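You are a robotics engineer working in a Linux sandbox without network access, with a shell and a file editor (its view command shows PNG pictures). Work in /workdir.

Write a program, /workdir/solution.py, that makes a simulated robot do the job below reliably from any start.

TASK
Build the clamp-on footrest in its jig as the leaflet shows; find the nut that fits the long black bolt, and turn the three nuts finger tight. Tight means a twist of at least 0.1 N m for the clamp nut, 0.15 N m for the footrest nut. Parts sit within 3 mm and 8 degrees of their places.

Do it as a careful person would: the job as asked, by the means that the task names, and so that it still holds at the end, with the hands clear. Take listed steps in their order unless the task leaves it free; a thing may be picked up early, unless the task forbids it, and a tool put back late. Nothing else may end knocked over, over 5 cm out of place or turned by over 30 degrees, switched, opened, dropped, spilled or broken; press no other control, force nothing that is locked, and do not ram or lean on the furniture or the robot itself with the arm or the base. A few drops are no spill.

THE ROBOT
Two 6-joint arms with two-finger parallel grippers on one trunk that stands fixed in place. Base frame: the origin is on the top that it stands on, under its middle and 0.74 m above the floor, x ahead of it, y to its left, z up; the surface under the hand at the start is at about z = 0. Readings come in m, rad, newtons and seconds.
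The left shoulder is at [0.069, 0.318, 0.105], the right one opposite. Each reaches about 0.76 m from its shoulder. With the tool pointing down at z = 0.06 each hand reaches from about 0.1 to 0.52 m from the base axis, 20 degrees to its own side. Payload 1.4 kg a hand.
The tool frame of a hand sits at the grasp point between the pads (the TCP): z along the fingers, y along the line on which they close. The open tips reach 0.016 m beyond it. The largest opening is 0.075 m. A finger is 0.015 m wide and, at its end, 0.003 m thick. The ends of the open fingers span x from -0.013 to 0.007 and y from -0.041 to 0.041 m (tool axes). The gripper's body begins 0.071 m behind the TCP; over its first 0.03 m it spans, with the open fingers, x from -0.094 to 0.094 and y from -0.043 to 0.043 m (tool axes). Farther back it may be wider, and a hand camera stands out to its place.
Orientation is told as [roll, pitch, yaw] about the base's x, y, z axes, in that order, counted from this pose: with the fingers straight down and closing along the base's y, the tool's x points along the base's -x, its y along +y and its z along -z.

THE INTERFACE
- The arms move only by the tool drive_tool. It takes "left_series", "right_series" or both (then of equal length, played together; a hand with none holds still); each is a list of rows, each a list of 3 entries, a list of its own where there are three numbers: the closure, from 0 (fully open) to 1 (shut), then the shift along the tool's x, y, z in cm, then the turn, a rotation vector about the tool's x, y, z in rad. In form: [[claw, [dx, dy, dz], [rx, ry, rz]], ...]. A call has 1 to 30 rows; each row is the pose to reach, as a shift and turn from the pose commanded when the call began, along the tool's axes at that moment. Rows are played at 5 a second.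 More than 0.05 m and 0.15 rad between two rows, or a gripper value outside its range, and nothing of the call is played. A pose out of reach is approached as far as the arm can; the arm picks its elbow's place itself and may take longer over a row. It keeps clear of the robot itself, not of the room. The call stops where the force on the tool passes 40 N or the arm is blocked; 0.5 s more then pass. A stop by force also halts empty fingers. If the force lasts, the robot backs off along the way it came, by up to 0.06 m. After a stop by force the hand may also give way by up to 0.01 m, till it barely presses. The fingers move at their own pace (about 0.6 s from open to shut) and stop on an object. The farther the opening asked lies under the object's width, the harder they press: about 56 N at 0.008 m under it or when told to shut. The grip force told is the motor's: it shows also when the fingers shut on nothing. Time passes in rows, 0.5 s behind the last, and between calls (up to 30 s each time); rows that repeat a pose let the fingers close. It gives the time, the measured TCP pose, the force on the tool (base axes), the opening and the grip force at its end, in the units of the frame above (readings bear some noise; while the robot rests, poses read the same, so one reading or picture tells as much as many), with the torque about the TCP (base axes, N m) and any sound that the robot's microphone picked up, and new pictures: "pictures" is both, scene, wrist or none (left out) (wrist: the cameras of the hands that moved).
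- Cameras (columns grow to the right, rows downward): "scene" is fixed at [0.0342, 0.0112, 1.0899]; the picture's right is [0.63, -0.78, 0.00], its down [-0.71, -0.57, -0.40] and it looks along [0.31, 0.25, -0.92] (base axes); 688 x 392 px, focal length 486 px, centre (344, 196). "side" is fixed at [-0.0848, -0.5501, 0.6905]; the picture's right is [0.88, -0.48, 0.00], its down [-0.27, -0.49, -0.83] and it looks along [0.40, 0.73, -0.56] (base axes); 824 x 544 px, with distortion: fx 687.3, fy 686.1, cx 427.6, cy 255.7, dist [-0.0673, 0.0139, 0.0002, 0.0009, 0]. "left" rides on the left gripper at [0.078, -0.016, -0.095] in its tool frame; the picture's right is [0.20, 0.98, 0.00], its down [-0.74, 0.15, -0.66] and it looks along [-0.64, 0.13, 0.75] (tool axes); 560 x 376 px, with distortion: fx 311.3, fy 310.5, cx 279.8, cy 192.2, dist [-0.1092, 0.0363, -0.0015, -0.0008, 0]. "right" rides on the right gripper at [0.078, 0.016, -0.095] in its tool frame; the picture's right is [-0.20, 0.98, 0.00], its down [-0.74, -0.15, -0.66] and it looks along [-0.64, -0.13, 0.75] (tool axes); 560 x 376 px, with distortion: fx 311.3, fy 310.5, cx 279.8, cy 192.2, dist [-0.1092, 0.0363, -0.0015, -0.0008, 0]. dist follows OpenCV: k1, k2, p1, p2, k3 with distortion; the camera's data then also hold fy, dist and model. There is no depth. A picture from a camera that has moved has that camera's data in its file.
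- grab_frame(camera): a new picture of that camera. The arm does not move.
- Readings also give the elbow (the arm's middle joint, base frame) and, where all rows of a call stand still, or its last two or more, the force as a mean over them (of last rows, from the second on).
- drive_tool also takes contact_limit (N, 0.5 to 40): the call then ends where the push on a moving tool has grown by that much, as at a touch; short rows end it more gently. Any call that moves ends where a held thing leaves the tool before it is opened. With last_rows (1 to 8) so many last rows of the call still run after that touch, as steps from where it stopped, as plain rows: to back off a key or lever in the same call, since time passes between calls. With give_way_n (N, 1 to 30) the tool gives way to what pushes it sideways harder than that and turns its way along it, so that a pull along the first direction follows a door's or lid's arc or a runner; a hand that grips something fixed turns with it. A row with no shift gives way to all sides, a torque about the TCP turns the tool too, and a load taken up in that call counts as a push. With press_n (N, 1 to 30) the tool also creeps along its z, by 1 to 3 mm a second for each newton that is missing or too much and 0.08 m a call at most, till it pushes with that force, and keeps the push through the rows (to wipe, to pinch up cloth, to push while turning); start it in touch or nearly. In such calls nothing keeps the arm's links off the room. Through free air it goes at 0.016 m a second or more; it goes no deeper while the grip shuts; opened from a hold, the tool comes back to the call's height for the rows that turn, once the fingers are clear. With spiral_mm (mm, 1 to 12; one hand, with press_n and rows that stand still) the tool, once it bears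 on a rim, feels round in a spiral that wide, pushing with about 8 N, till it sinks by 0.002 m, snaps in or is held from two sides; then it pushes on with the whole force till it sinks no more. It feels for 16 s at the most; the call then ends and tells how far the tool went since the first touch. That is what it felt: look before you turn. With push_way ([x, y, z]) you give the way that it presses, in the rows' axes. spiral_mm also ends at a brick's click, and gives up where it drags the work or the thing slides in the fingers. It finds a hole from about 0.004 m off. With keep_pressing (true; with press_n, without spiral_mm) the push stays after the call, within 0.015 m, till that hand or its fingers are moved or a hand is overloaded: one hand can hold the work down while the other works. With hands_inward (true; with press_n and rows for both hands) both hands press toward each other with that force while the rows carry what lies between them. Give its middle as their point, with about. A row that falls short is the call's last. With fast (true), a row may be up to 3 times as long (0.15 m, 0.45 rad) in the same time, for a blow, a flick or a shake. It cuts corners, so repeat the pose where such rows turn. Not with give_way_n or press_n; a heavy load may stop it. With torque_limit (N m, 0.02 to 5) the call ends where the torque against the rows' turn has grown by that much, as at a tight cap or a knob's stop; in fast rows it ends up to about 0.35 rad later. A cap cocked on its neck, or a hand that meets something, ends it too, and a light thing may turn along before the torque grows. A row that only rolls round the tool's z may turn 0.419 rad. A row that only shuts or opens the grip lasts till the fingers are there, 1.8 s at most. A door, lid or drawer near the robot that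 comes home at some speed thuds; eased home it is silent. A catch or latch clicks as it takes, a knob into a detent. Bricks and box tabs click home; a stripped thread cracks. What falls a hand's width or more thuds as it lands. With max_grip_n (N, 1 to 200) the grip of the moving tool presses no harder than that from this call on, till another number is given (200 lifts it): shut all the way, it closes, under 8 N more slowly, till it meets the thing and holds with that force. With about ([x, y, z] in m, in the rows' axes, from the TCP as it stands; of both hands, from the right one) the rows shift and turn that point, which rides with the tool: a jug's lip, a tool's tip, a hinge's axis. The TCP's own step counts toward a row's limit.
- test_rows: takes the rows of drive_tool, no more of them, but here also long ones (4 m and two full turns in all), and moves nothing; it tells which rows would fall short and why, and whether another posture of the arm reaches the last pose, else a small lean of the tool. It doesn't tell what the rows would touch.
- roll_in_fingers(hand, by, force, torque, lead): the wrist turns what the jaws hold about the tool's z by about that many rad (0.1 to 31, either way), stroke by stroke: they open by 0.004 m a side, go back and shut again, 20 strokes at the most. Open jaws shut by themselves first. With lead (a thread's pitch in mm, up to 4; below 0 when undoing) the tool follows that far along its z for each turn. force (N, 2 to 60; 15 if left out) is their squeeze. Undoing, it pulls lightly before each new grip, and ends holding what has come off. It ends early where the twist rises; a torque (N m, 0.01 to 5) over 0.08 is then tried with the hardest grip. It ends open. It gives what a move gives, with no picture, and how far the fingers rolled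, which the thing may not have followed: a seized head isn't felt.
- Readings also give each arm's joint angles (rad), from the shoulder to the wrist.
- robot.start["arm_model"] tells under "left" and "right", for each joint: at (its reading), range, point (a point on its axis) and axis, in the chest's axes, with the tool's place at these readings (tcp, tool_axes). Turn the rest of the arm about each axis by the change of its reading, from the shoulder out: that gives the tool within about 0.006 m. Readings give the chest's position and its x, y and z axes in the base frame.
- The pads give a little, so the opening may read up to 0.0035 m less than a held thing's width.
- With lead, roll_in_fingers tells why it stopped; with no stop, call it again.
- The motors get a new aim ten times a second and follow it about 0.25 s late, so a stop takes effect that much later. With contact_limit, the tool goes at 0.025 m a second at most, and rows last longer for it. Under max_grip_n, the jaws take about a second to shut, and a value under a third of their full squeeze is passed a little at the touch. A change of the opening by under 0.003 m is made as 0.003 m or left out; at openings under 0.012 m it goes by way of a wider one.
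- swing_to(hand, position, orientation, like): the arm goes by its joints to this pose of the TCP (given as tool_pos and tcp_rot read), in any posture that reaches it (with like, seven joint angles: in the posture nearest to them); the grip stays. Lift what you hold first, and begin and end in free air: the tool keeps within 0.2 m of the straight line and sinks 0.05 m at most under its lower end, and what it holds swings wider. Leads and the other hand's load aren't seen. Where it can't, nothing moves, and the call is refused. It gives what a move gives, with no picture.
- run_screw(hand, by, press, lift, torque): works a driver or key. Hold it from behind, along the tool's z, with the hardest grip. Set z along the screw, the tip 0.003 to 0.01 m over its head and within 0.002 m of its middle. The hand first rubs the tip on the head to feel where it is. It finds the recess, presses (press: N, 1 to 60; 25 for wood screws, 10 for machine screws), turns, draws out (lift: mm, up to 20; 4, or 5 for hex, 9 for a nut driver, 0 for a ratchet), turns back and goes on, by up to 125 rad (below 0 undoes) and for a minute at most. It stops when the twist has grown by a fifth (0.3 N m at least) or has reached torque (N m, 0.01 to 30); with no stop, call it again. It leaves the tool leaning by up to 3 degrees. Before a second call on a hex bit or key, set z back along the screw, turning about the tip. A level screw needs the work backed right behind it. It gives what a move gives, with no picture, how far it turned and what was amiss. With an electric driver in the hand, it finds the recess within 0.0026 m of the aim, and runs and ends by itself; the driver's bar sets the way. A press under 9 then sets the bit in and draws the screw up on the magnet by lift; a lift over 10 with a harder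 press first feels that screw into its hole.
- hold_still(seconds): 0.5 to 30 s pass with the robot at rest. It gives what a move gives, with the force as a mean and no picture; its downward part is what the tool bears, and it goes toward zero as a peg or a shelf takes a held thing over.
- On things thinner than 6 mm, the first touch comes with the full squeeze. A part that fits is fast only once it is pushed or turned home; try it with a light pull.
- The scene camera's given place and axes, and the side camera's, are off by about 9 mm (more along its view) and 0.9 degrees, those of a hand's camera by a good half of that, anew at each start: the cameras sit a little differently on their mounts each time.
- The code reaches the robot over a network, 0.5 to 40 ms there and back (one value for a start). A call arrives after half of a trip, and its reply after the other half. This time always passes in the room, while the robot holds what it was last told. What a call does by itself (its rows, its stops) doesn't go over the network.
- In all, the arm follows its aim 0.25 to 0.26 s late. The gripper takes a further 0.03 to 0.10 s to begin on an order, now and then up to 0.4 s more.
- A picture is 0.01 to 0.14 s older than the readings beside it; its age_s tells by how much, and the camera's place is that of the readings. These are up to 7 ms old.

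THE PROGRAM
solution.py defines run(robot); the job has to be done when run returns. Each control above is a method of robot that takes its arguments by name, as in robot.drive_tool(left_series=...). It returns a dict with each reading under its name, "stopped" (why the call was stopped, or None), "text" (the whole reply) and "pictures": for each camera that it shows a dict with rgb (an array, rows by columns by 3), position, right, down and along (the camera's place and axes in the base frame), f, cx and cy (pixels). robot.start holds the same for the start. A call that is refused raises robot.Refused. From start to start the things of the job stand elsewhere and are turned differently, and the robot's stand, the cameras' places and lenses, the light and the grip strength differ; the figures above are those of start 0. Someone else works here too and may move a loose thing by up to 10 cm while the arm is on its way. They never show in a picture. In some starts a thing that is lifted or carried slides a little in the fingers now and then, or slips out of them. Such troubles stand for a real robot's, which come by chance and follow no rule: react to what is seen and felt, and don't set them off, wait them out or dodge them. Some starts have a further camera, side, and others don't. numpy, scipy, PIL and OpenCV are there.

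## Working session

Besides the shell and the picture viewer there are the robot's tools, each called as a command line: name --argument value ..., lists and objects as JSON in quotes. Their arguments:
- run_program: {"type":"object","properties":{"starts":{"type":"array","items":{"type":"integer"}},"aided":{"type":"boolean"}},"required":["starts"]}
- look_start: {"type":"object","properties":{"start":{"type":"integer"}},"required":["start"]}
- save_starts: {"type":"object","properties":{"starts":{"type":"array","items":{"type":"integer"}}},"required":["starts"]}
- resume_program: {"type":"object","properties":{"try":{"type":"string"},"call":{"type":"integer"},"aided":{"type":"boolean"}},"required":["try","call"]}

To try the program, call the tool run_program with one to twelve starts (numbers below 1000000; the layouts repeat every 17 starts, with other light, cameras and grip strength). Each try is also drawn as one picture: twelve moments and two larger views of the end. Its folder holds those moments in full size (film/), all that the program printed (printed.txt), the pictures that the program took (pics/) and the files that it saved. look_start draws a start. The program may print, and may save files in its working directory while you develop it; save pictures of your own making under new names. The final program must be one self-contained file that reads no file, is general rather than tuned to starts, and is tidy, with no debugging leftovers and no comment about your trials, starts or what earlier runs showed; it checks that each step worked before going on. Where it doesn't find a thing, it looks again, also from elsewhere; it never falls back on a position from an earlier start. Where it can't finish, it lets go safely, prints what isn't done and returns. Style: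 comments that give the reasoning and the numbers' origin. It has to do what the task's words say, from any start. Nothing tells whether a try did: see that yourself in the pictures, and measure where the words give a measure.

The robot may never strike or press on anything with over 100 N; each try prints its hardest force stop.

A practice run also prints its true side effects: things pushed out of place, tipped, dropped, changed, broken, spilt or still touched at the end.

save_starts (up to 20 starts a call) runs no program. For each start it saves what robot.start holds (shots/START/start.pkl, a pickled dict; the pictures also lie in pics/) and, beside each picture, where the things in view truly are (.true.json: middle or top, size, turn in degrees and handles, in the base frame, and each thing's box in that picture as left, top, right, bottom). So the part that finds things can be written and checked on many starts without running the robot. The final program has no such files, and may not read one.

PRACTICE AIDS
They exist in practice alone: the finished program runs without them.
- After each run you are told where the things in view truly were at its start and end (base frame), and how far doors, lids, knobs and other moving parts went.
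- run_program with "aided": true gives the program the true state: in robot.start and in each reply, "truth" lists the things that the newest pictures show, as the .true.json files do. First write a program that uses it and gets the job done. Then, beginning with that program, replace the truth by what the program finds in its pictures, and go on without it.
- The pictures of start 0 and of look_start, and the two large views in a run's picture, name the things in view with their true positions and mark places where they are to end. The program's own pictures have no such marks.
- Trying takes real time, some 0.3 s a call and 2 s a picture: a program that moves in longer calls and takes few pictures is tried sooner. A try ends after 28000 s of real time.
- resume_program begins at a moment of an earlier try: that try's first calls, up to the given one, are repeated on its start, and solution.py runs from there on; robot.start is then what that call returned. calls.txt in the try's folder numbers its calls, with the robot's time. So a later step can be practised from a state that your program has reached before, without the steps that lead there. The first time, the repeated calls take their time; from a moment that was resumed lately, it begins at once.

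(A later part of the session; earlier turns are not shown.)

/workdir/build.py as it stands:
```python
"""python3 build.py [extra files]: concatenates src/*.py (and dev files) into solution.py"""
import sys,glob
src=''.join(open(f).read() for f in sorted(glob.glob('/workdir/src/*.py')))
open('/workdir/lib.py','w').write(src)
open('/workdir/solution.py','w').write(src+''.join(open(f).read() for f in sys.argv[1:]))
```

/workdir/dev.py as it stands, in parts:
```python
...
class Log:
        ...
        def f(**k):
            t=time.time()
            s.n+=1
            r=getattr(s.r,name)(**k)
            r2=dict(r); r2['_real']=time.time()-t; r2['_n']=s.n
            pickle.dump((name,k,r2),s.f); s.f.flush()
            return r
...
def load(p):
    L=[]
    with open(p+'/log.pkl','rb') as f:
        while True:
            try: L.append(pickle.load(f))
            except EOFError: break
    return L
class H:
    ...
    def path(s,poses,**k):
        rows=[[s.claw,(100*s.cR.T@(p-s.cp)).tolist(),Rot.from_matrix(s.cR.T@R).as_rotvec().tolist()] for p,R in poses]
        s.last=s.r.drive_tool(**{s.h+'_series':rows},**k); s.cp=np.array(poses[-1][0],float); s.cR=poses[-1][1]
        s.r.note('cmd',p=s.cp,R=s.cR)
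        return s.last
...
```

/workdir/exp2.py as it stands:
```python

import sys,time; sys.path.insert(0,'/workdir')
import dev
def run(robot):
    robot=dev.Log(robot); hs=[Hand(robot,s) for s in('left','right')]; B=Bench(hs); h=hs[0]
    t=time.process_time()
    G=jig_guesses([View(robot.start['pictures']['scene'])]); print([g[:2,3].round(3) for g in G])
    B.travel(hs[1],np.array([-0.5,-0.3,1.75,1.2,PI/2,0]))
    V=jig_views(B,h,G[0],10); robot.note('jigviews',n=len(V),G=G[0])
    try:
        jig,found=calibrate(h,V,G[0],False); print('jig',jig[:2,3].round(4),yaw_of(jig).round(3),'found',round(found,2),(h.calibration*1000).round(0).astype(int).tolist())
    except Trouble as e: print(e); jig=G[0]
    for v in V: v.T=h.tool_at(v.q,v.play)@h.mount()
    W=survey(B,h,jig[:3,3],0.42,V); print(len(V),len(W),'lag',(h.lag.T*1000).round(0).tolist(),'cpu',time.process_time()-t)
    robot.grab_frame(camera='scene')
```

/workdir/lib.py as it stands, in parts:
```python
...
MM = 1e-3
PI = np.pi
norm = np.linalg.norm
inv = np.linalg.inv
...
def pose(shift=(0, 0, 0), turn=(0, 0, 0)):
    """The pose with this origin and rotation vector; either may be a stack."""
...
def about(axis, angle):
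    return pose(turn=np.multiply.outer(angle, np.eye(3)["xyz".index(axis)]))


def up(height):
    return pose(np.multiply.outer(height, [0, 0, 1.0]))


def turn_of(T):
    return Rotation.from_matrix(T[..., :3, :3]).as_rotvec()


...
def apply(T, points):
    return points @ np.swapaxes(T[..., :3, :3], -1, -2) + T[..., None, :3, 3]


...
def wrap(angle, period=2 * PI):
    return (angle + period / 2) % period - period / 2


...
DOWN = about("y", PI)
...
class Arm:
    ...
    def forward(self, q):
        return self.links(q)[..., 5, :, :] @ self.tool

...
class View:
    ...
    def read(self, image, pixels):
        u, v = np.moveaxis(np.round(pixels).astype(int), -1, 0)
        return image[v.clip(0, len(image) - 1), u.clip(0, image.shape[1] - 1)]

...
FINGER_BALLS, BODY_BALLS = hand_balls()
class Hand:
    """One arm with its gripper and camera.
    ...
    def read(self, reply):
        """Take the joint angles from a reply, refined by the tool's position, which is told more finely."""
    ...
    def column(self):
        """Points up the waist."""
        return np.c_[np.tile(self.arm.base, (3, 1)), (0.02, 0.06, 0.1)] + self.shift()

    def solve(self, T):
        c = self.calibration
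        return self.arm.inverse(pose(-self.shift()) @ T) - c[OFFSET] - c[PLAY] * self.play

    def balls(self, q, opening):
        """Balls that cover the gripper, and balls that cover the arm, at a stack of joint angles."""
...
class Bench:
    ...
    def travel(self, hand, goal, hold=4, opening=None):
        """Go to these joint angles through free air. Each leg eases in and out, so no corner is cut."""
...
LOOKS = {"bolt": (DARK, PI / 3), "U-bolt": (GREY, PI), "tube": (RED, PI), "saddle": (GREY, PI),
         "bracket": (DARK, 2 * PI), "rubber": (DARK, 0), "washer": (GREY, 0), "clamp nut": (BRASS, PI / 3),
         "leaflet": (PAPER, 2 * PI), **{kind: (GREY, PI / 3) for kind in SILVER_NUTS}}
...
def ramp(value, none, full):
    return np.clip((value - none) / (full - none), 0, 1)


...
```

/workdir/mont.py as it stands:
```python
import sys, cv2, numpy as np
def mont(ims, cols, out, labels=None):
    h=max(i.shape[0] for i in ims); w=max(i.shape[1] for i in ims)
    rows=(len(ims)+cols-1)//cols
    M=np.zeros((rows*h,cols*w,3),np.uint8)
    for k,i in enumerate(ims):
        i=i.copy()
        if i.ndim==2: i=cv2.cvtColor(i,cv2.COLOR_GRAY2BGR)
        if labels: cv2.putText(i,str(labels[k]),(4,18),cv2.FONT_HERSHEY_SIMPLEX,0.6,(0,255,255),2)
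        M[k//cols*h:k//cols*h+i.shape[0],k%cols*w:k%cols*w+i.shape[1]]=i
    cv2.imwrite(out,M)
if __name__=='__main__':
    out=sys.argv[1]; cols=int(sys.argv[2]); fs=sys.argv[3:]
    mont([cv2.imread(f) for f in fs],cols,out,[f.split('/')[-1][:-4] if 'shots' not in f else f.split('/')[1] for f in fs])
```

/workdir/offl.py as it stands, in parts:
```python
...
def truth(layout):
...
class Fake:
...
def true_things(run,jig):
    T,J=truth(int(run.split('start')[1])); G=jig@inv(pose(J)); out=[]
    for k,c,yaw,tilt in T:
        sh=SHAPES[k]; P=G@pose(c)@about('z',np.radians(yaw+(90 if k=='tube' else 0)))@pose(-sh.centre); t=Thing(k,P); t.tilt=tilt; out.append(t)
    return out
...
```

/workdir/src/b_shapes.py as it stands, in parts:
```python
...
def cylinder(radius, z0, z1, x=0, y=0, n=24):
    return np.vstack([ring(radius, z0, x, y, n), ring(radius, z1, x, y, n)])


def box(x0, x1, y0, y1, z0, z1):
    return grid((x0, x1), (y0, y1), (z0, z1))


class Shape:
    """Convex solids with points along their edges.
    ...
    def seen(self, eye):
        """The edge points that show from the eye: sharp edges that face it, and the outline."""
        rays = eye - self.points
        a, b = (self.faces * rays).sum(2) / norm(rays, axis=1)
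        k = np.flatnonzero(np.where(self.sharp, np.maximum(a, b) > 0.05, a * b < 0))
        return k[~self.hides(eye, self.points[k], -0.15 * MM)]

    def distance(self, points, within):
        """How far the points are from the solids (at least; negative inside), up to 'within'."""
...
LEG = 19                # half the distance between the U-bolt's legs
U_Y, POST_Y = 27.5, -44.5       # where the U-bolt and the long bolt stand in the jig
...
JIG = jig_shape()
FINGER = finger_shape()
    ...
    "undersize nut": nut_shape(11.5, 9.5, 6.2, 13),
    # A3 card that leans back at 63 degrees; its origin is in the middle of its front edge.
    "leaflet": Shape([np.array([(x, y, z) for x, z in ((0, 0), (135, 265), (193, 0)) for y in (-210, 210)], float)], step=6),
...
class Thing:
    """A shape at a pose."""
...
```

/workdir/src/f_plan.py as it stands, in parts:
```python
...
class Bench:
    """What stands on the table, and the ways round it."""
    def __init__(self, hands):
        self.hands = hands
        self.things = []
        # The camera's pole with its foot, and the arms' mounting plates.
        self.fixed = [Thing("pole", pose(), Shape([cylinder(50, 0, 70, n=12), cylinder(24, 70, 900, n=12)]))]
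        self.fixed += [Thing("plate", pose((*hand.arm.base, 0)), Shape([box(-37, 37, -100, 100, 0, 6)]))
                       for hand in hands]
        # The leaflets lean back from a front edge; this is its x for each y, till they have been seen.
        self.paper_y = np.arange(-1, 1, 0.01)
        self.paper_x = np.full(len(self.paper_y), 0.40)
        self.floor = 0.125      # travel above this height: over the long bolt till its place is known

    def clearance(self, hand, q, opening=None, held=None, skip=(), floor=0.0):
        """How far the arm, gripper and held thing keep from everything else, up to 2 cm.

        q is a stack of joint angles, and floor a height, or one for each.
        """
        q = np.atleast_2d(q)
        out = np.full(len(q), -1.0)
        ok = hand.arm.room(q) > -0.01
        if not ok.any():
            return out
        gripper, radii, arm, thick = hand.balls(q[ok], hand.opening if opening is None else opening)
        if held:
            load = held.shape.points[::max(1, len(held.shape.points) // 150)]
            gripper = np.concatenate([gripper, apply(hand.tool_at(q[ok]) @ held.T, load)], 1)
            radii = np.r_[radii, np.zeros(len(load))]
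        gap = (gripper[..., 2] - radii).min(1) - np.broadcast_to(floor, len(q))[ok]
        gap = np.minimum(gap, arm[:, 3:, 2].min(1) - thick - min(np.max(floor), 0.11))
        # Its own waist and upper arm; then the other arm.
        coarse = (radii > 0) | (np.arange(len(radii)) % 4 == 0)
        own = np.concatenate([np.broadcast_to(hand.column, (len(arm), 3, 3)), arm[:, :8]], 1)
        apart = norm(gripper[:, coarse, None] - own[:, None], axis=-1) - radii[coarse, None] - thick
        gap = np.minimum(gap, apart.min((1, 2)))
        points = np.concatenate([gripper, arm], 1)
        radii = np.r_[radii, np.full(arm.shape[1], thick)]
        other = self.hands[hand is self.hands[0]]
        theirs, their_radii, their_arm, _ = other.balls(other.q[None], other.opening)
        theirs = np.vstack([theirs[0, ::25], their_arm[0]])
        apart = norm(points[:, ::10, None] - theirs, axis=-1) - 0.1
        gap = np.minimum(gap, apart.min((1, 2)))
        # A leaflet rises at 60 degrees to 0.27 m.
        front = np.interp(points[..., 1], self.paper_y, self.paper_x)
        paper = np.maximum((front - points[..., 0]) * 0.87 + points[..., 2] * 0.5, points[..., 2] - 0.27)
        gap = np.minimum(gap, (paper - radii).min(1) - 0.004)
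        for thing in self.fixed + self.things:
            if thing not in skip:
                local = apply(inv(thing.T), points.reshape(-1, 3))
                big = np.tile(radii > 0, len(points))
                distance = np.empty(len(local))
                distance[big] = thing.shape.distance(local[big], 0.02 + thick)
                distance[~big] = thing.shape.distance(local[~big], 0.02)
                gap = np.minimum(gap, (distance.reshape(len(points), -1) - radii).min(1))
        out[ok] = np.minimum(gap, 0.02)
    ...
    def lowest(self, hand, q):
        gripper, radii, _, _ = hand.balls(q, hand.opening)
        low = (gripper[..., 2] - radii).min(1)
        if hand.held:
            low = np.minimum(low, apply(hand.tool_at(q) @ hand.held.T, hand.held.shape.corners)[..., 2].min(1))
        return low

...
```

View /workdir/v/a.png

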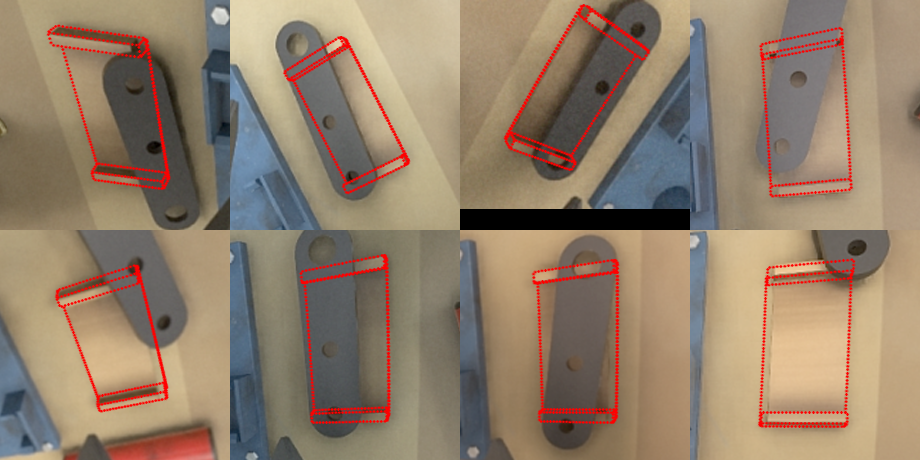

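```bash
cd /workdir && python3 - <<'E'
p='src/f_plan.py'; s=open(p).read()
s=s.replace('''        # The leaflets lean back from a front edge; this is its x for each y, till they have been seen.
        self.paper_y = np.arange(-1, 1, 0.01)
        self.paper_x = np.full(len(self.paper_y), 0.40)
''','''        # Till the leaflets have been seen, a row of them is assumed as near as they can stand.
        self.leaflets = [Thing("leaflet", pose((0.39, y, 0))) for y in (-0.63, -0.21, 0.21, 0.63)]
''')
s=s.replace('''        # A leaflet rises at 60 degrees to 0.27 m.
        front = np.interp(points[..., 1], self.paper_y, self.paper_x)
        paper = np.maximum((front - points[..., 0]) * 0.87 + points[..., 2] * 0.5, points[..., 2] - 0.27)
        gap = np.minimum(gap, (paper - radii).min(1) - 0.004)
        for thing in self.fixed + self.things:''','''        for thing in self.fixed + self.leaflets + self.things:''')
s=s.replace("hand.balls(q[ok], hand.opening if opening is None else opening)","hand.balls(q[ok], hand.width if opening is None else opening)")
s=s.replace("other.balls(other.q[None], other.opening)","other.balls(other.q[None], other.width)").replace("hand.balls(q, hand.opening)","hand.balls(q, hand.width)")
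s=s.replace('''        # Its own waist and upper arm; then the other arm.
        coarse = (radii > 0) | (np.arange(len(radii)) % 4 == 0)
        own = np.concatenate([np.broadcast_to(hand.column, (len(arm), 3, 3)), arm[:, :8]], 1)
        apart = norm(gripper[:, coarse, None] - own[:, None], axis=-1) - radii[coarse, None] - thick
        gap = np.minimum(gap, apart.min((1, 2)))
''','''        # Its own waist; its upper arm, from which the robot itself keeps a centimetre more; the other arm.
        for a, b, radius in ((*hand.column[[0, -1], None], thick), (arm[:, 0], arm[:, 7], thick + 0.012)):
            off, axis = gripper - a[:, None], (b - a)[:, None]
            along = np.clip((off * axis).sum(2, keepdims=True) / (axis ** 2).sum(2, keepdims=True), 0, 1)
            gap = np.minimum(gap, (norm(off - along * axis, axis=2) - radii).min(1) - radius)
''')
open(p,'w').write(s)
p='src/b_shapes.py'; s=open(p).read()
s=s.replace('''    # A3 card''','''    "rest": Shape([box(-45, 45, -22.5, 22.5, 0, 1.5)] + [box(s * 39, s * 45, -22.5, 22.5, 1.5, 10) for s in (-1, 1)], step=2),
    "puck": Shape([cylinder(10, 0, 10)]),               # the wooden blocks under the bracket and the washer
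    # A3 card''')
open(p,'w').write(s)
E
cat > src/i_grip.py <<'E'


# ---------------------------------------------------------------------------------- grips

# For each kind: the grips' places along its x, turns about its z (at 0 the fingers close along its y)
# and widths; the heights of the fingertips over its origin; and how much of the pads lies on it.
GRIPS = {
    "bolt": ([(0, yaw, 12) for yaw in (0, 15, 30, 45)], (45, 60, 75, 88), 12),
    "U-bolt": ([(0, 90, 46)], (36, 44), 12),
    "tube": ([(x, 0, 28) for x in (-28, -22, 22, 28)], (-6,), 11),
    "saddle": ([(0, 0, 22.2), (0, 90, 58.2)], (3,), 11),
    "bracket": ([(x, yaw, 30) for x in range(-44, 29, 9) for yaw in (0, 180)], (-3, 0.5), 6),
    "rubber": ([(0, 0, 34)], (20, 32, 45, 56), 12),
    "washer": ([(0, 0, 32)], (0.3,), 3),
    "clamp nut": ([(0, 0, 12.9)], (3,), 8),
    "footrest nut": ([(0, 0, 19)], (3.5,), 10),
}
PAD = np.array([(x, 0, z) for z in np.arange(-10, 14.51, 0.25) for x in np.arange(-30, 6.31, 0.35)]) * MM
PAD = PAD[FINGER.distance(PAD, 0.01) < 1e-6]
GAP = 5 * MM            # between each open finger and the part


@functools.cache
def grips(kind):
    """The tool's poses in the part's frame, the widths and the costs of all grips on a kind.

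    A grip may lean about the line on which the fingers close: the wrist cannot hold the tool
    upright high over the table, and the gripper has to keep clear of the long bolt.
    """
    places, heights, band = GRIPS[kind]
    found = []
    for pitch in np.arange(-1.2, 1.21, 0.1):
        leaning = about("y", pitch) @ DOWN
        pad = apply(leaning, PAD)
        lowest = pad[:, 2].min()
        middle = pad[pad[:, 2] < lowest + band * MM, 0].mean()
        for (x, yaw, width), height in itertools.product(places, heights):
            T = pose((x * MM, 0, height * MM)) @ about("z", np.radians(yaw)) @ pose((-middle, 0, -lowest)) @ leaning
            # Far from its middle, a part's weight twists it in the fingers.
            found.append((T, width * MM, (pitch + 0.1) ** 2 + (x / 80) ** 2 + 0.3 * (0 < height < 1)))
    return [np.array(column) for column in zip(*found)]


def twins(kind):
    """The turns about its z that leave a part as it is."""
    return about("z", np.arange(0, 2 * PI - 0.01, LOOKS[kind][1] or PI / 12))


def rate(bench, hand, parts, kind, lifts, only=True):
    """The cost of each grip on a part at each of these poses, with the way straight up from there.

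    It is infinite where a joint's limit or something else is in the way, and grows near them.
    """
    T, widths, _ = grips(kind)
    q = hand.solve(up(lifts) @ (parts[:, None] @ T)[:, :, None])
    room = hand.arm.room(q).min(2)
    cost = np.full(room.shape, np.inf)
    for width in np.unique(widths):
        ok = (room > 0.03) & (widths == width) & only
        for k in range(len(lifts)):
            i = np.nonzero(ok)
            gap = np.concatenate([bench.clearance(hand, chunk, width + 2 * GAP)
                                  for chunk in np.array_split(q[i][:, k], len(i[0]) // 200 + 1)])
            # At the lowest pose the fingertips are meant to be close to what the part lies on.
            cost[i] = np.maximum(cost[i], 3 * ramp(gap, 4.5 * MM, 0) ** 2) if k else 0
            ok[i] = gap > (1.5 * MM if k else 0)
        cost[~ok & (widths == width)] = np.inf
    return cost + 2 * ramp(room, 0.25, 0) ** 2
E
cat > t4.py <<'E'
from offl import *
import pickle
def start(l): return pickle.load(open(f'shots/{l}/start.pkl','rb'))
SEAT={'bolt':(POST_Y,45.7,0,20),'U-bolt':(U_Y,11.1,90,35),'tube':(U_Y,33.1,0,60),'saddle':(U_Y,39.3,90,42),'bracket':(1,53.3,-90,106),'clamp nut':(U_Y-LEG,59.3,0,25),'rubber':(POST_Y,59.3,0,100),'washer':(POST_Y,131.3,0,28),'footrest nut':(POST_Y,134.3,0,25)}
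for l in list(range(17))[int(sys.argv[1])::2]:
    R=Fake(start(l)); hs=[Hand(R,s) for s in('left','right')]; B=Bench(hs); h=hs[0]; hs[1].q=np.array([-0.5,-0.3,1.75,1.2,PI/2,0])
    h.calibration[3]=float(sys.argv[2])
    T,J=truth(l); jig=pose(J); TT=true_things('start%d'%l,jig)
    B.leaflets=[Thing('leaflet',pose((max(J[0]+.12,max(t.T[0,3] for t in TT)+.025),y,0))) for y in(-.21,.21,.63)]
    B.things=[Thing('jig',jig,JIG),Thing('rest',jig@pose((-.12,-.002,0))@about('z',PI/2))]+TT; o=[]; t0=time.time()
    for k in['bolt','U-bolt','tube','saddle','bracket','clamp nut','clamp nut','rubber','washer','footrest nut']:
        t=[t for t in TT if t.kind==k][0]; TT.remove(t); y,z,yaw,hov=SEAT[k]
        if k=='bracket': t.T[2,3]=0.0101
        if k=='tube': t.T[2,3]=0.014
        elif k not in('bracket','U-bolt'): t.T[2,3]=0
        S=jig@pose((0,y*MM,z*MM))@about('z',np.radians(yaw))
        a=rate(B,h,t.T@twins(k),k,np.array([0,5,20,35])*MM).min(0)
        B.things.remove(t)
        b=rate(B,h,S@twins(k),k,np.r_[0,np.linspace(5,hov,5)]*MM).min(0)
        c=a+b+grips(k)[2]; j=c.argmin(); G=grips(k)[0][j]
        pitch=np.arctan2(-G[2,0],-G[2,2])
        o.append('%s%s %s'%('' if np.isfinite(c[j]) else '**',k[:3],'%.1f(p%.1f)'%(c[j],pitch) if np.isfinite(c[j]) else '%d/%d'%(np.isfinite(a).sum(),np.isfinite(b).sum())))
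        t.T=S; B.things.append(t)
    print(l,'%.0fs'%(time.time()-t0),' '.join(o))
E
python3 build.py exp2.py; (python3 t4.py 0 0 & python3 t4.py 1 0; wait)
```

```text
1 59s bol 0.0(p0.1) U-b 0.0(p0.1) tub 0.2(p-0.0) sad 0.0(p0.2) bra 0.3(p0.4) cla 0.0(p0.1) cla 0.0(p0.1) rub 0.1(p0.3) was 0.3(p0.3) foo 0.0(p0.3)
3 65s bol 0.0(p0.1) U-b 0.0(p0.1) tub 0.1(p0.1) **sad 6/13 bra 0.9(p0.6) **cla 0/19 cla 0.0(p0.1) rub 0.1(p0.3) was 0.3(p0.3) foo 0.0(p0.3)
5 86s bol 0.0(p0.1) U-b 0.0(p0.1) tub 0.1(p0.1) **sad 5/13 bra 0.9(p0.6) cla 0.1(p-0.1) cla 0.0(p0.1) rub 0.1(p0.3) was 0.3(p0.3) **foo 0/16
7 78s bol 0.0(p0.1) U-b 0.0(p0.1) tub 0.1(p0.1) sad 0.0(p0.1) bra 0.3(p0.4) cla 0.0(p0.1) cla 0.0(p0.1) rub 0.1(p0.3) was 0.3(p0.3) foo 0.0(p0.3)
9 54s bol 1.1(p-0.4) U-b 0.0(p-0.0) tub 0.1(p0.1) sad 0.0(p0.1) bra 0.2(p0.5) cla 0.0(p0.1) cla 0.0(p0.3) rub 0.1(p0.4) was 0.3(p0.3) foo 0.2(p0.5)
11 51s bol 0.0(p0.2) U-b 0.0(p-0.0) tub 0.1(p0.1) **sad 14/13 bra 0.2(p0.5) cla 0.0(p0.1) cla 0.0(p0.3) rub 0.1(p0.4) was 0.3(p0.3) foo 0.0(p0.3)
13 85s bol 0.0(p0.1) U-b 0.0(p0.1) tub 0.1(p0.1) sad 0.0(p0.1) bra 0.3(p0.4) cla 0.0(p0.1) cla 0.0(p0.1) rub 0.1(p0.3) was 0.3(p0.3) **foo 0/20
15 63s **bol 0/365 U-b 0.0(p0.1) tub 0.1(p0.1) **sad 3/12 bra 0.1(p0.4) cla 0.0(p0.3) cla 0.2(p0.5) rub 0.1(p0.4) was 0.3(p0.3) foo 0.1(p0.4)
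0 64s bol 0.0(p0.1) U-b 0.0(p0.1) tub 0.2(p0.4) sad 0.0(p0.1) bra 0.7(p0.4) **cla 0/19 cla 0.0(p0.1) rub 0.1(p0.3) was 0.3(p0.3) foo 0.5(p-0.5)
2 61s bol 0.0(p0.2) U-b 0.0(p-0.0) tub 0.1(p0.1) **sad 14/13 bra 0.2(p0.5) cla 0.0(p0.1) cla 0.0(p0.1) rub 0.1(p0.4) was 0.3(p0.3) foo 0.1(p0.4)
4 82s bol 0.0(p0.2) U-b 0.0(p-0.0) tub 0.1(p0.1) sad 0.0(p0.1) bra 0.2(p0.5) cla 0.0(p0.3) cla 0.0(p0.1) rub 0.1(p0.4) was 0.3(p0.3) foo 0.0(p0.3)
6 80s bol 0.0(p0.2) U-b 0.0(p-0.0) tub 0.1(p0.1) sad 0.0(p0.1) bra 0.2(p0.5) cla 0.2(p-0.3) cla 0.0(p0.1) rub 0.1(p0.4) was 0.3(p0.3) foo 0.1(p0.4)
8 60s bol 0.0(p0.2) U-b 0.0(p-0.0) tub 0.1(p0.1) sad 0.0(p0.1) bra 0.2(p0.5) cla 0.0(p0.1) cla 0.0(p0.1) rub 0.1(p0.4) was 0.3(p0.3) foo 0.0(p0.3)
10 62s bol 0.0(p0.2) U-b 0.0(p0.1) tub 0.1(p0.1) sad 0.0(p0.1) bra 0.1(p0.4) cla 0.0(p0.1) cla 0.0(p0.1) rub 0.1(p0.4) was 0.3(p0.3) foo 0.2(p0.6)
12 96s bol 0.0(p0.2) U-b 0.0(p-0.0) tub 0.1(p0.1) sad 0.6(p-0.1) bra 0.2(p0.5) cla 0.0(p0.3) cla 0.1(p0.4) rub 0.1(p0.4) was 0.3(p0.3) foo 0.0(p0.3)
14 44s bol 0.0(p0.1) U-b 0.0(p0.1) **tub 11/22 **sad 0/13 bra 0.9(p0.6) cla 0.0(p0.1) cla 0.0(p0.1) rub 0.1(p0.3) was 0.3(p0.3) foo 0.0(p0.3)
16 17s bol 0.0(p0.2) U-b 0.0(p0.1) tub 0.1(p0.1) sad 0.0(p0.1) bra 0.1(p0.4) cla 0.0(p0.1) cla 0.0(p0.1) rub 0.1(p0.4) was 0.3(p0.3) foo 0.0(p0.3)
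```

```bash
cd /workdir && cat > exp3.py <<'E'

import sys,time,pickle; sys.path.insert(0,'/workdir')
def run(robot):
    hs=[Hand(robot,s) for s in('left','right')]; B=Bench(hs); h=hs[0]
    q0=h.solve(pose((0.3,0.3,0.14))@DOWN); B.travel(h,q0)
    rng=np.random.default_rng(0); out=[]; t=time.time()
    while len(out)<500 and time.time()-t<400:
        r=rng.uniform(.06,.15); az=rng.uniform(-1.2,1.2)
        T=pose((*(h.arm.base+r*np.array([np.cos(az),np.sin(az)])),rng.uniform(.017,.12)))@about('z',az+rng.uniform(-2,2))@about('y',rng.uniform(-.6,1.0))@DOWN
        q=h.solve(T)
        if h.arm.room(q)<0.02: continue
        g=B.clearance(h,q,0.03)[0]
        if g>0.015 or g<-0.035: continue
        Ts=inv(h.arm.forward(h.aim))@h.arm.forward(np.linspace(h.aim,q,9)[1:])
        rep=robot.test_rows(left_series=[[0.6,(100*S[:3,3]).tolist(),turn_of(S).tolist()] for S in Ts])
        out.append((q,g,rep['text']))
        if len(out)<5: print(round(g,3),rep['text'][:400])
    pickle.dump(out,open('self.pkl','wb')); print(len(out),time.time()-t)
E
python3 build.py exp3.py
```

```text
(no output)
```

run_program --starts '[8]'

```text
start 8: the program ran to its end; ended at 17 s after 502 calls; force stops 0; side effects: none; picture: runs/008_start8/film.png
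truly, at the start (base frame, m): clamp u-bolt middle [0.233, 0.285, 0.033], turned -90.0 degrees; long black footrest bolt middle [0.2, 0.35, 0.053], turned -104.0 degrees; crash bar tube middle [0.462, 0.234, 0.014], turned -175.0 degrees; clamp saddle middle [0.323, 0.368, 0.007], turned 6.0 degrees; footrest bracket middle [0.229, 0.13, 0.013], turned -99.0 degrees; footrest rubber middle [0.465, 0.381, 0.036], turned 129.0 degrees; footrest washer middle [0.475, -0.014, 0.002], turned -97.0 degrees; clamp nut middle [0.269, 0.236, 0.006], turned -27.0 degrees; clamp nut middle [0.258, -0.056, 0.006], turned 112.0 degrees; footrest nut middle [0.482, 0.13, 0.007], turned -38.0 degrees; large bezel middle [0.343, -0.285, 0.007], turned -90.0 degrees; small bezel middle [0.338, -0.203, 0.007], turned -90.0 degrees; speedometer middle [0.25, -0.29, 0.013], turned -90.0 degrees; fuel gauge middle [0.25, -0.211, 0.013], turned -90.0 degrees; warning bulb middle [0.223, -0.366, 0.016], turned -90.0 degrees; leaflet middle [0.607, -0.455, 0.133], turned -90.0 degrees
truly, at the end (base frame, m): clamp u-bolt middle [0.233, 0.285, 0.033], turned -90.0 degrees; long black footrest bolt middle [0.2, 0.35, 0.053], turned -104.0 degrees; crash bar tube middle [0.462, 0.234, 0.014], turned -175.0 degrees; clamp saddle middle [0.323, 0.368, 0.007], turned 6.0 degrees; footrest bracket middle [0.229, 0.13, 0.013], turned -99.0 degrees; footrest rubber middle [0.465, 0.381, 0.036], turned 129.0 degrees; footrest washer middle [0.475, -0.014, 0.002], turned -97.0 degrees; clamp nut middle [0.269, 0.236, 0.006], turned -27.0 degrees; clamp nut middle [0.258, -0.056, 0.006], turned 112.0 degrees; footrest nut middle [0.482, 0.13, 0.007], turned -38.0 degrees; large bezel middle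 [0.343, -0.285, 0.007], turned -90.0 degrees; small bezel middle [0.338, -0.203, 0.007], turned -90.0 degrees; speedometer middle [0.25, -0.29, 0.013], turned -90.0 degrees; fuel gauge middle [0.25, -0.211, 0.013], turned -90.0 degrees; warning bulb middle [0.223, -0.366, 0.016], turned -90.0 degrees; leaflet middle [0.607, -0.455, 0.133], turned -90.0 degrees
0.001 left hand would fall short: row 7, 8 (row 7: the arm would meet the robot's body; short by 0.011 m and 0.244 rad; no clear posture reaches the last pose from here)
-0.031 left hand would fall short: row 8 (row 8: the arm would meet the robot's body; short by 0.026 m and 0.017 rad; no clear posture reaches the last pose from here)
-0.022 left hand would fall short: row 8 (row 8: the arm would meet the robot's body; short by 0.023 m and 0.052 rad; no clear posture reaches the last pose from here)
-0.02 every row is in reach
500 37.259243965148926
```

```bash
cd /workdir && cat > t3.py <<'E'
from offl import *
D=pickle.load(open('runs/008_start8/self.pkl','rb')); R=Fake(pickle.load(open('shots/8/start.pkl','rb'))); h=Hand(R,'left')
import collections,re
print(collections.Counter(re.sub(r'[\d.,]+','',t)[:90] for q,g,t in D).most_common(6))
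q=np.array([d[0] for d in D]); bad=np.array(['short' in d[2] for d in D]); g=np.array([d[1] for d in D])
for lo in np.arange(-35,15,5): m=(g*1000>=lo)&(g*1000<lo+5); print(lo,m.sum(),bad[m].mean().round(2),end=' | ')
gr,rad,arm,_=h.balls(q,0.03); n=len(FINGER_BALLS)*2
def seg(a,b):
    off,axis=gr-a[:,None],(b-a)[:,None]; al=np.clip((off*axis).sum(2,keepdims=True)/(axis**2).sum(2,keepdims=True),0,1); return norm(off-al*axis,axis=2)-rad
col=np.tile(h.column[None],(len(q),1,1)); dw=seg(col[:,0],col[:,2]); du=seg(arm[:,0],arm[:,7]); df=seg(arm[:,8],arm[:,15])
F={}
for nm,d in(('waist',dw),('upper',du)):
    for gn,sl in(('finger',slice(0,n)),('rail',slice(n,-5)),('motor',slice(-5,-3)),('cam',slice(-3,None))): F[nm+' '+gn]=d[:,sl].min(1)*1000
print()
for k,v in F.items(): print(k,'ok min',np.sort(v[~bad])[:5].round(),'bad median',np.median(v[bad]).round())
th={k:v[~bad].min() for k,v in F.items()}
un=bad&np.all([F[k]>=th[k] for k in F],0); print('unexplained',un.sum(),'of',bad.sum())
for i in np.flatnonzero(un)[:12]: print([int(F[k][i]) for k in F],q[i],D[i][2][28:45])
E
python3 t3.py
```

```text
[('every row is in reach', 183), ("left hand would fall short: row  (row : the arm would meet the robot's body; short by  m a", 174), ("left hand would fall short: row   (row : the arm would meet the robot's body; short by  m ", 110), ("left hand would fall short: row    (row : the arm would meet the robot's body; short by  m", 30), ("left hand would fall short: row     (row : the arm would meet the robot's body; short by  ", 3)]
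-35 40 0.92 | -30 48 0.83 | -25 55 0.8 | -20 55 0.64 | -15 63 0.56 | -10 40 0.68 | -5 51 0.59 | 0 54 0.65 | 5 51 0.47 | 10 43 0.23 | 
waist finger ok min [53. 55. 56. 56. 63.] bad median 66.0
waist rail ok min [71. 75. 75. 81. 81.] bad median 80.0
waist motor ok min [103. 103. 106. 106. 109.] bad median 110.0
waist cam ok min [41. 45. 45. 48. 53.] bad median 97.0
upper finger ok min [41. 54. 54. 55. 56.] bad median 51.0
upper rail ok min [55. 56. 57. 61. 62.] bad median 59.0
upper motor ok min [83. 85. 86. 87. 88.] bad median 91.0
upper cam ok min [21. 22. 23. 25. 28.] bad median 63.0
unexplained 141 of 317
[117, 127, 160, 146, 111, 114, 148, 100] [-1.9   0.5   2.3   1.19  1.03  0.42] row 8 (row 8: the
[79, 97, 120, 149, 59, 76, 100, 129] [ 0.5  -0.69  2.36  1.47  1.74  1.55] row 8 (row 8: the
[67, 92, 119, 141, 51, 64, 97, 107] [-0.16 -0.56  2.36  1.49  1.41  0.8 ] row 7, 8 (row 7: 
[70, 91, 128, 87, 59, 70, 107, 30] [-0.37  0.19  2.4   1.3   1.89 -0.33] row 8 (row 8: the
[75, 86, 107, 144, 56, 65, 87, 116] [ 0.32 -0.55  2.44  1.43  1.27  1.02] row 8 (row 8: the
[65, 88, 121, 101, 47, 63, 100, 50] [ 1.38 -0.38  2.38  1.41  1.75 -0.56] row 8 (row 8: the
[101, 103, 132, 109, 90, 88, 116, 80] [ 1.78  0.19  2.49  1.06  2.12 -0.66] row 7, 8 (row 7: 
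[77, 82, 115, 121, 57, 62, 96, 102] [ 0.36 -0.66  2.48  1.26  2.02  1.41] row 8 (row 8: the
[74, 114, 145, 142, 57, 83, 119, 96] [-0.06 -0.47  2.25  1.51  1.46  0.64] row 8 (row 8: the
[75, 113, 149, 95, 85, 94, 129, 58] [-1.4   0.21  2.35  1.21  1.36  0.28] row 7, 8 (row 7: 
[87, 103, 127, 143, 67, 73, 102, 83] [ 0.91 -0.32  2.35  1.49  1.93 -0.72] row 8 (row 8: the
[71, 96, 130, 75, 51, 76, 111, 36] [-0.47 -0.77  2.34  1.39  1.45 -0.58] row 8 (row 8: the
```

```bash
cd /workdir && cat >> t3.py <<'E'
T=h.arm.forward(q); out=T[:,:2,3]-h.arm.base; r=norm(out,axis=1); az=np.arctan2(out[:,1],out[:,0]); M=T@DOWN
yaw=np.arctan2(-M[:,0,1],M[:,1,1]); pitch=np.arctan2(-M[:,2,0],M[:,2,2])
print('----')
for i in sorted(np.flatnonzero(~bad&(r<.105)),key=lambda i:r[i])[:32]: print('r%d z%d yaw%.1f p%.1f'%(r[i]*1000,T[i,2,3]*1000,wrap(yaw[i]-az[i]),pitch[i]),[int(F[k][i]) for k in F],'room %.2f'%h.arm.room(q[i]))
E
python3 t3.py | sed -n '/----/,$p'
```

```text
----
r62 z117 yaw0.2 p-0.5 [55, 81, 108, 65, 41, 66, 95, 38] room 0.06
r75 z45 yaw-0.7 p1.0 [52, 118, 147, 98, 68, 95, 127, 20] room 0.14
r76 z26 yaw0.7 p0.5 [55, 94, 127, 67, 69, 75, 107, 35] room 0.36
r76 z38 yaw0.5 p1.0 [55, 125, 153, 106, 76, 103, 132, 38] room 0.16
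r79 z59 yaw-0.0 p0.9 [65, 133, 158, 111, 67, 104, 131, 27] room 0.09
r85 z49 yaw-0.6 p0.8 [62, 120, 152, 95, 72, 96, 128, 22] room 0.16
r86 z22 yaw1.3 p1.0 [65, 93, 127, 97, 73, 81, 117, 56] room 0.33
r90 z108 yaw-0.6 p0.2 [73, 121, 152, 105, 54, 91, 125, 28] room 0.06
r90 z66 yaw0.2 p0.5 [76, 124, 151, 92, 72, 99, 127, 29] room 0.17
r90 z73 yaw0.4 p0.4 [73, 112, 143, 93, 64, 89, 120, 39] room 0.18
r90 z116 yaw0.2 p-0.2 [83, 112, 140, 81, 63, 91, 120, 35] room 0.15
r91 z75 yaw0.0 p0.7 [78, 139, 164, 115, 69, 107, 134, 31] room 0.06
r92 z95 yaw0.4 p0.1 [78, 109, 140, 90, 59, 87, 118, 42] room 0.16
r94 z118 yaw0.8 p-0.3 [77, 101, 136, 106, 57, 80, 117, 88] room 0.12
r95 z58 yaw-0.1 p0.5 [83, 130, 157, 88, 82, 106, 133, 25] room 0.19
r96 z64 yaw0.6 p-0.1 [73, 81, 116, 66, 53, 62, 96, 49] room 0.32
r96 z89 yaw0.8 p0.7 [74, 128, 159, 137, 60, 93, 128, 57] room 0.02
r97 z105 yaw0.1 p0.0 [89, 120, 148, 84, 70, 98, 125, 28] room 0.16
r97 z88 yaw0.3 p0.6 [79, 137, 165, 122, 65, 105, 134, 43] room 0.05
r97 z113 yaw0.6 p0.3 [79, 132, 163, 131, 59, 98, 132, 59] room 0.02
r97 z74 yaw1.1 p0.7 [75, 106, 141, 126, 63, 79, 116, 68] room 0.13
r98 z39 yaw-1.0 p0.8 [75, 114, 150, 90, 80, 93, 128, 33] room 0.24
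r98 z106 yaw-0.4 p-0.1 [86, 113, 144, 76, 66, 91, 123, 22] room 0.17
r98 z74 yaw0.8 p0.4 [78, 109, 144, 111, 65, 84, 121, 64] room 0.17
r99 z26 yaw-0.5 p0.9 [77, 137, 169, 98, 99, 117, 148, 36] room 0.22
r100 z119 yaw-0.4 p0.2 [85, 136, 166, 113, 65, 104, 136, 33] room 0.05
r100 z61 yaw0.4 p0.5 [82, 127, 158, 101, 79, 103, 133, 43] room 0.19
r100 z48 yaw-1.1 p0.4 [79, 92, 129, 78, 61, 71, 108, 40] room 0.30
r100 z40 yaw1.0 p0.4 [79, 94, 131, 96, 65, 74, 111, 68] room 0.34
r100 z54 yaw-0.2 p1.0 [83, 156, 181, 131, 82, 121, 148, 39] room 0.04
r100 z17 yaw1.1 p0.9 [78, 118, 152, 113, 95, 104, 140, 66] room 0.29
r101 z78 yaw-1.3 p1.0 [80, 104, 136, 118, 63, 74, 111, 35] room 0.07
```

```bash
cd /workdir && cat > t3.py <<'E'
from offl import *
from scipy.optimize import differential_evolution
D=pickle.load(open('runs/008_start8/self.pkl','rb')); R=Fake(pickle.load(open('shots/8/start.pkl','rb'))); h=Hand(R,'left')
q=np.array([d[0] for d in D]); bad=np.array(['short' in d[2] for d in D]); n=len(FINGER_BALLS)*2
def seg(gr,rad,a,b):
    off,axis=gr-a[:,None],(b-a)[:,None]; al=np.clip((off*axis).sum(2,keepdims=True)/(axis**2).sum(2,keepdims=True),0,1); return norm(off-al*axis,axis=2)-rad
for op in(0.03,0.075):
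    gr,rad,arm,_=h.balls(q,op); col=np.tile(h.column[None],(len(q),1,1)); F={}
    for nm,d in(('waist',seg(gr,rad,col[:,0],col[:,2])),('upper',seg(gr,rad,arm[:,0],arm[:,7])),('pole',seg(gr,rad,np.zeros((len(q),3)),np.tile([0,0,.9],(len(q),1))))):
        for gn,sl in(('finger',slice(0,n)),('rail',slice(n,-5)),('cam',slice(-3,None))): F[nm+' '+gn]=d[:,sl].min(1)*1000
    X=np.array(list(F.values())).T
    r=differential_evolution(lambda th:((X<th).any(1)!=bad).mean(),[(0,100)]*X.shape[1],seed=0,maxiter=150,popsize=20)
    print(op,r.fun,dict(zip(F,r.x.round())))
    pred=(X<r.x).any(1); print('false ok',(bad&~pred).sum(),'false bad',(~bad&pred).sum())
E
python3 t3.py | sed 's/np.float64//g'
```

```text
0.03 0.124 {'waist finger': (53.0), 'waist rail': (87.0), 'waist cam': (59.0), 'upper finger': (62.0), 'upper rail': (58.0), 'upper cam': (27.0), 'pole finger': (67.0), 'pole rail': (87.0), 'pole cam': (51.0)}
false ok 32 false bad 30
0.075 0.096 {'waist finger': (56.0), 'waist rail': (38.0), 'waist cam': (59.0), 'upper finger': (47.0), 'upper rail': (39.0), 'upper cam': (28.0), 'pole finger': (34.0), 'pole rail': (100.0), 'pole cam': (56.0)}
false ok 28 false bad 20
```

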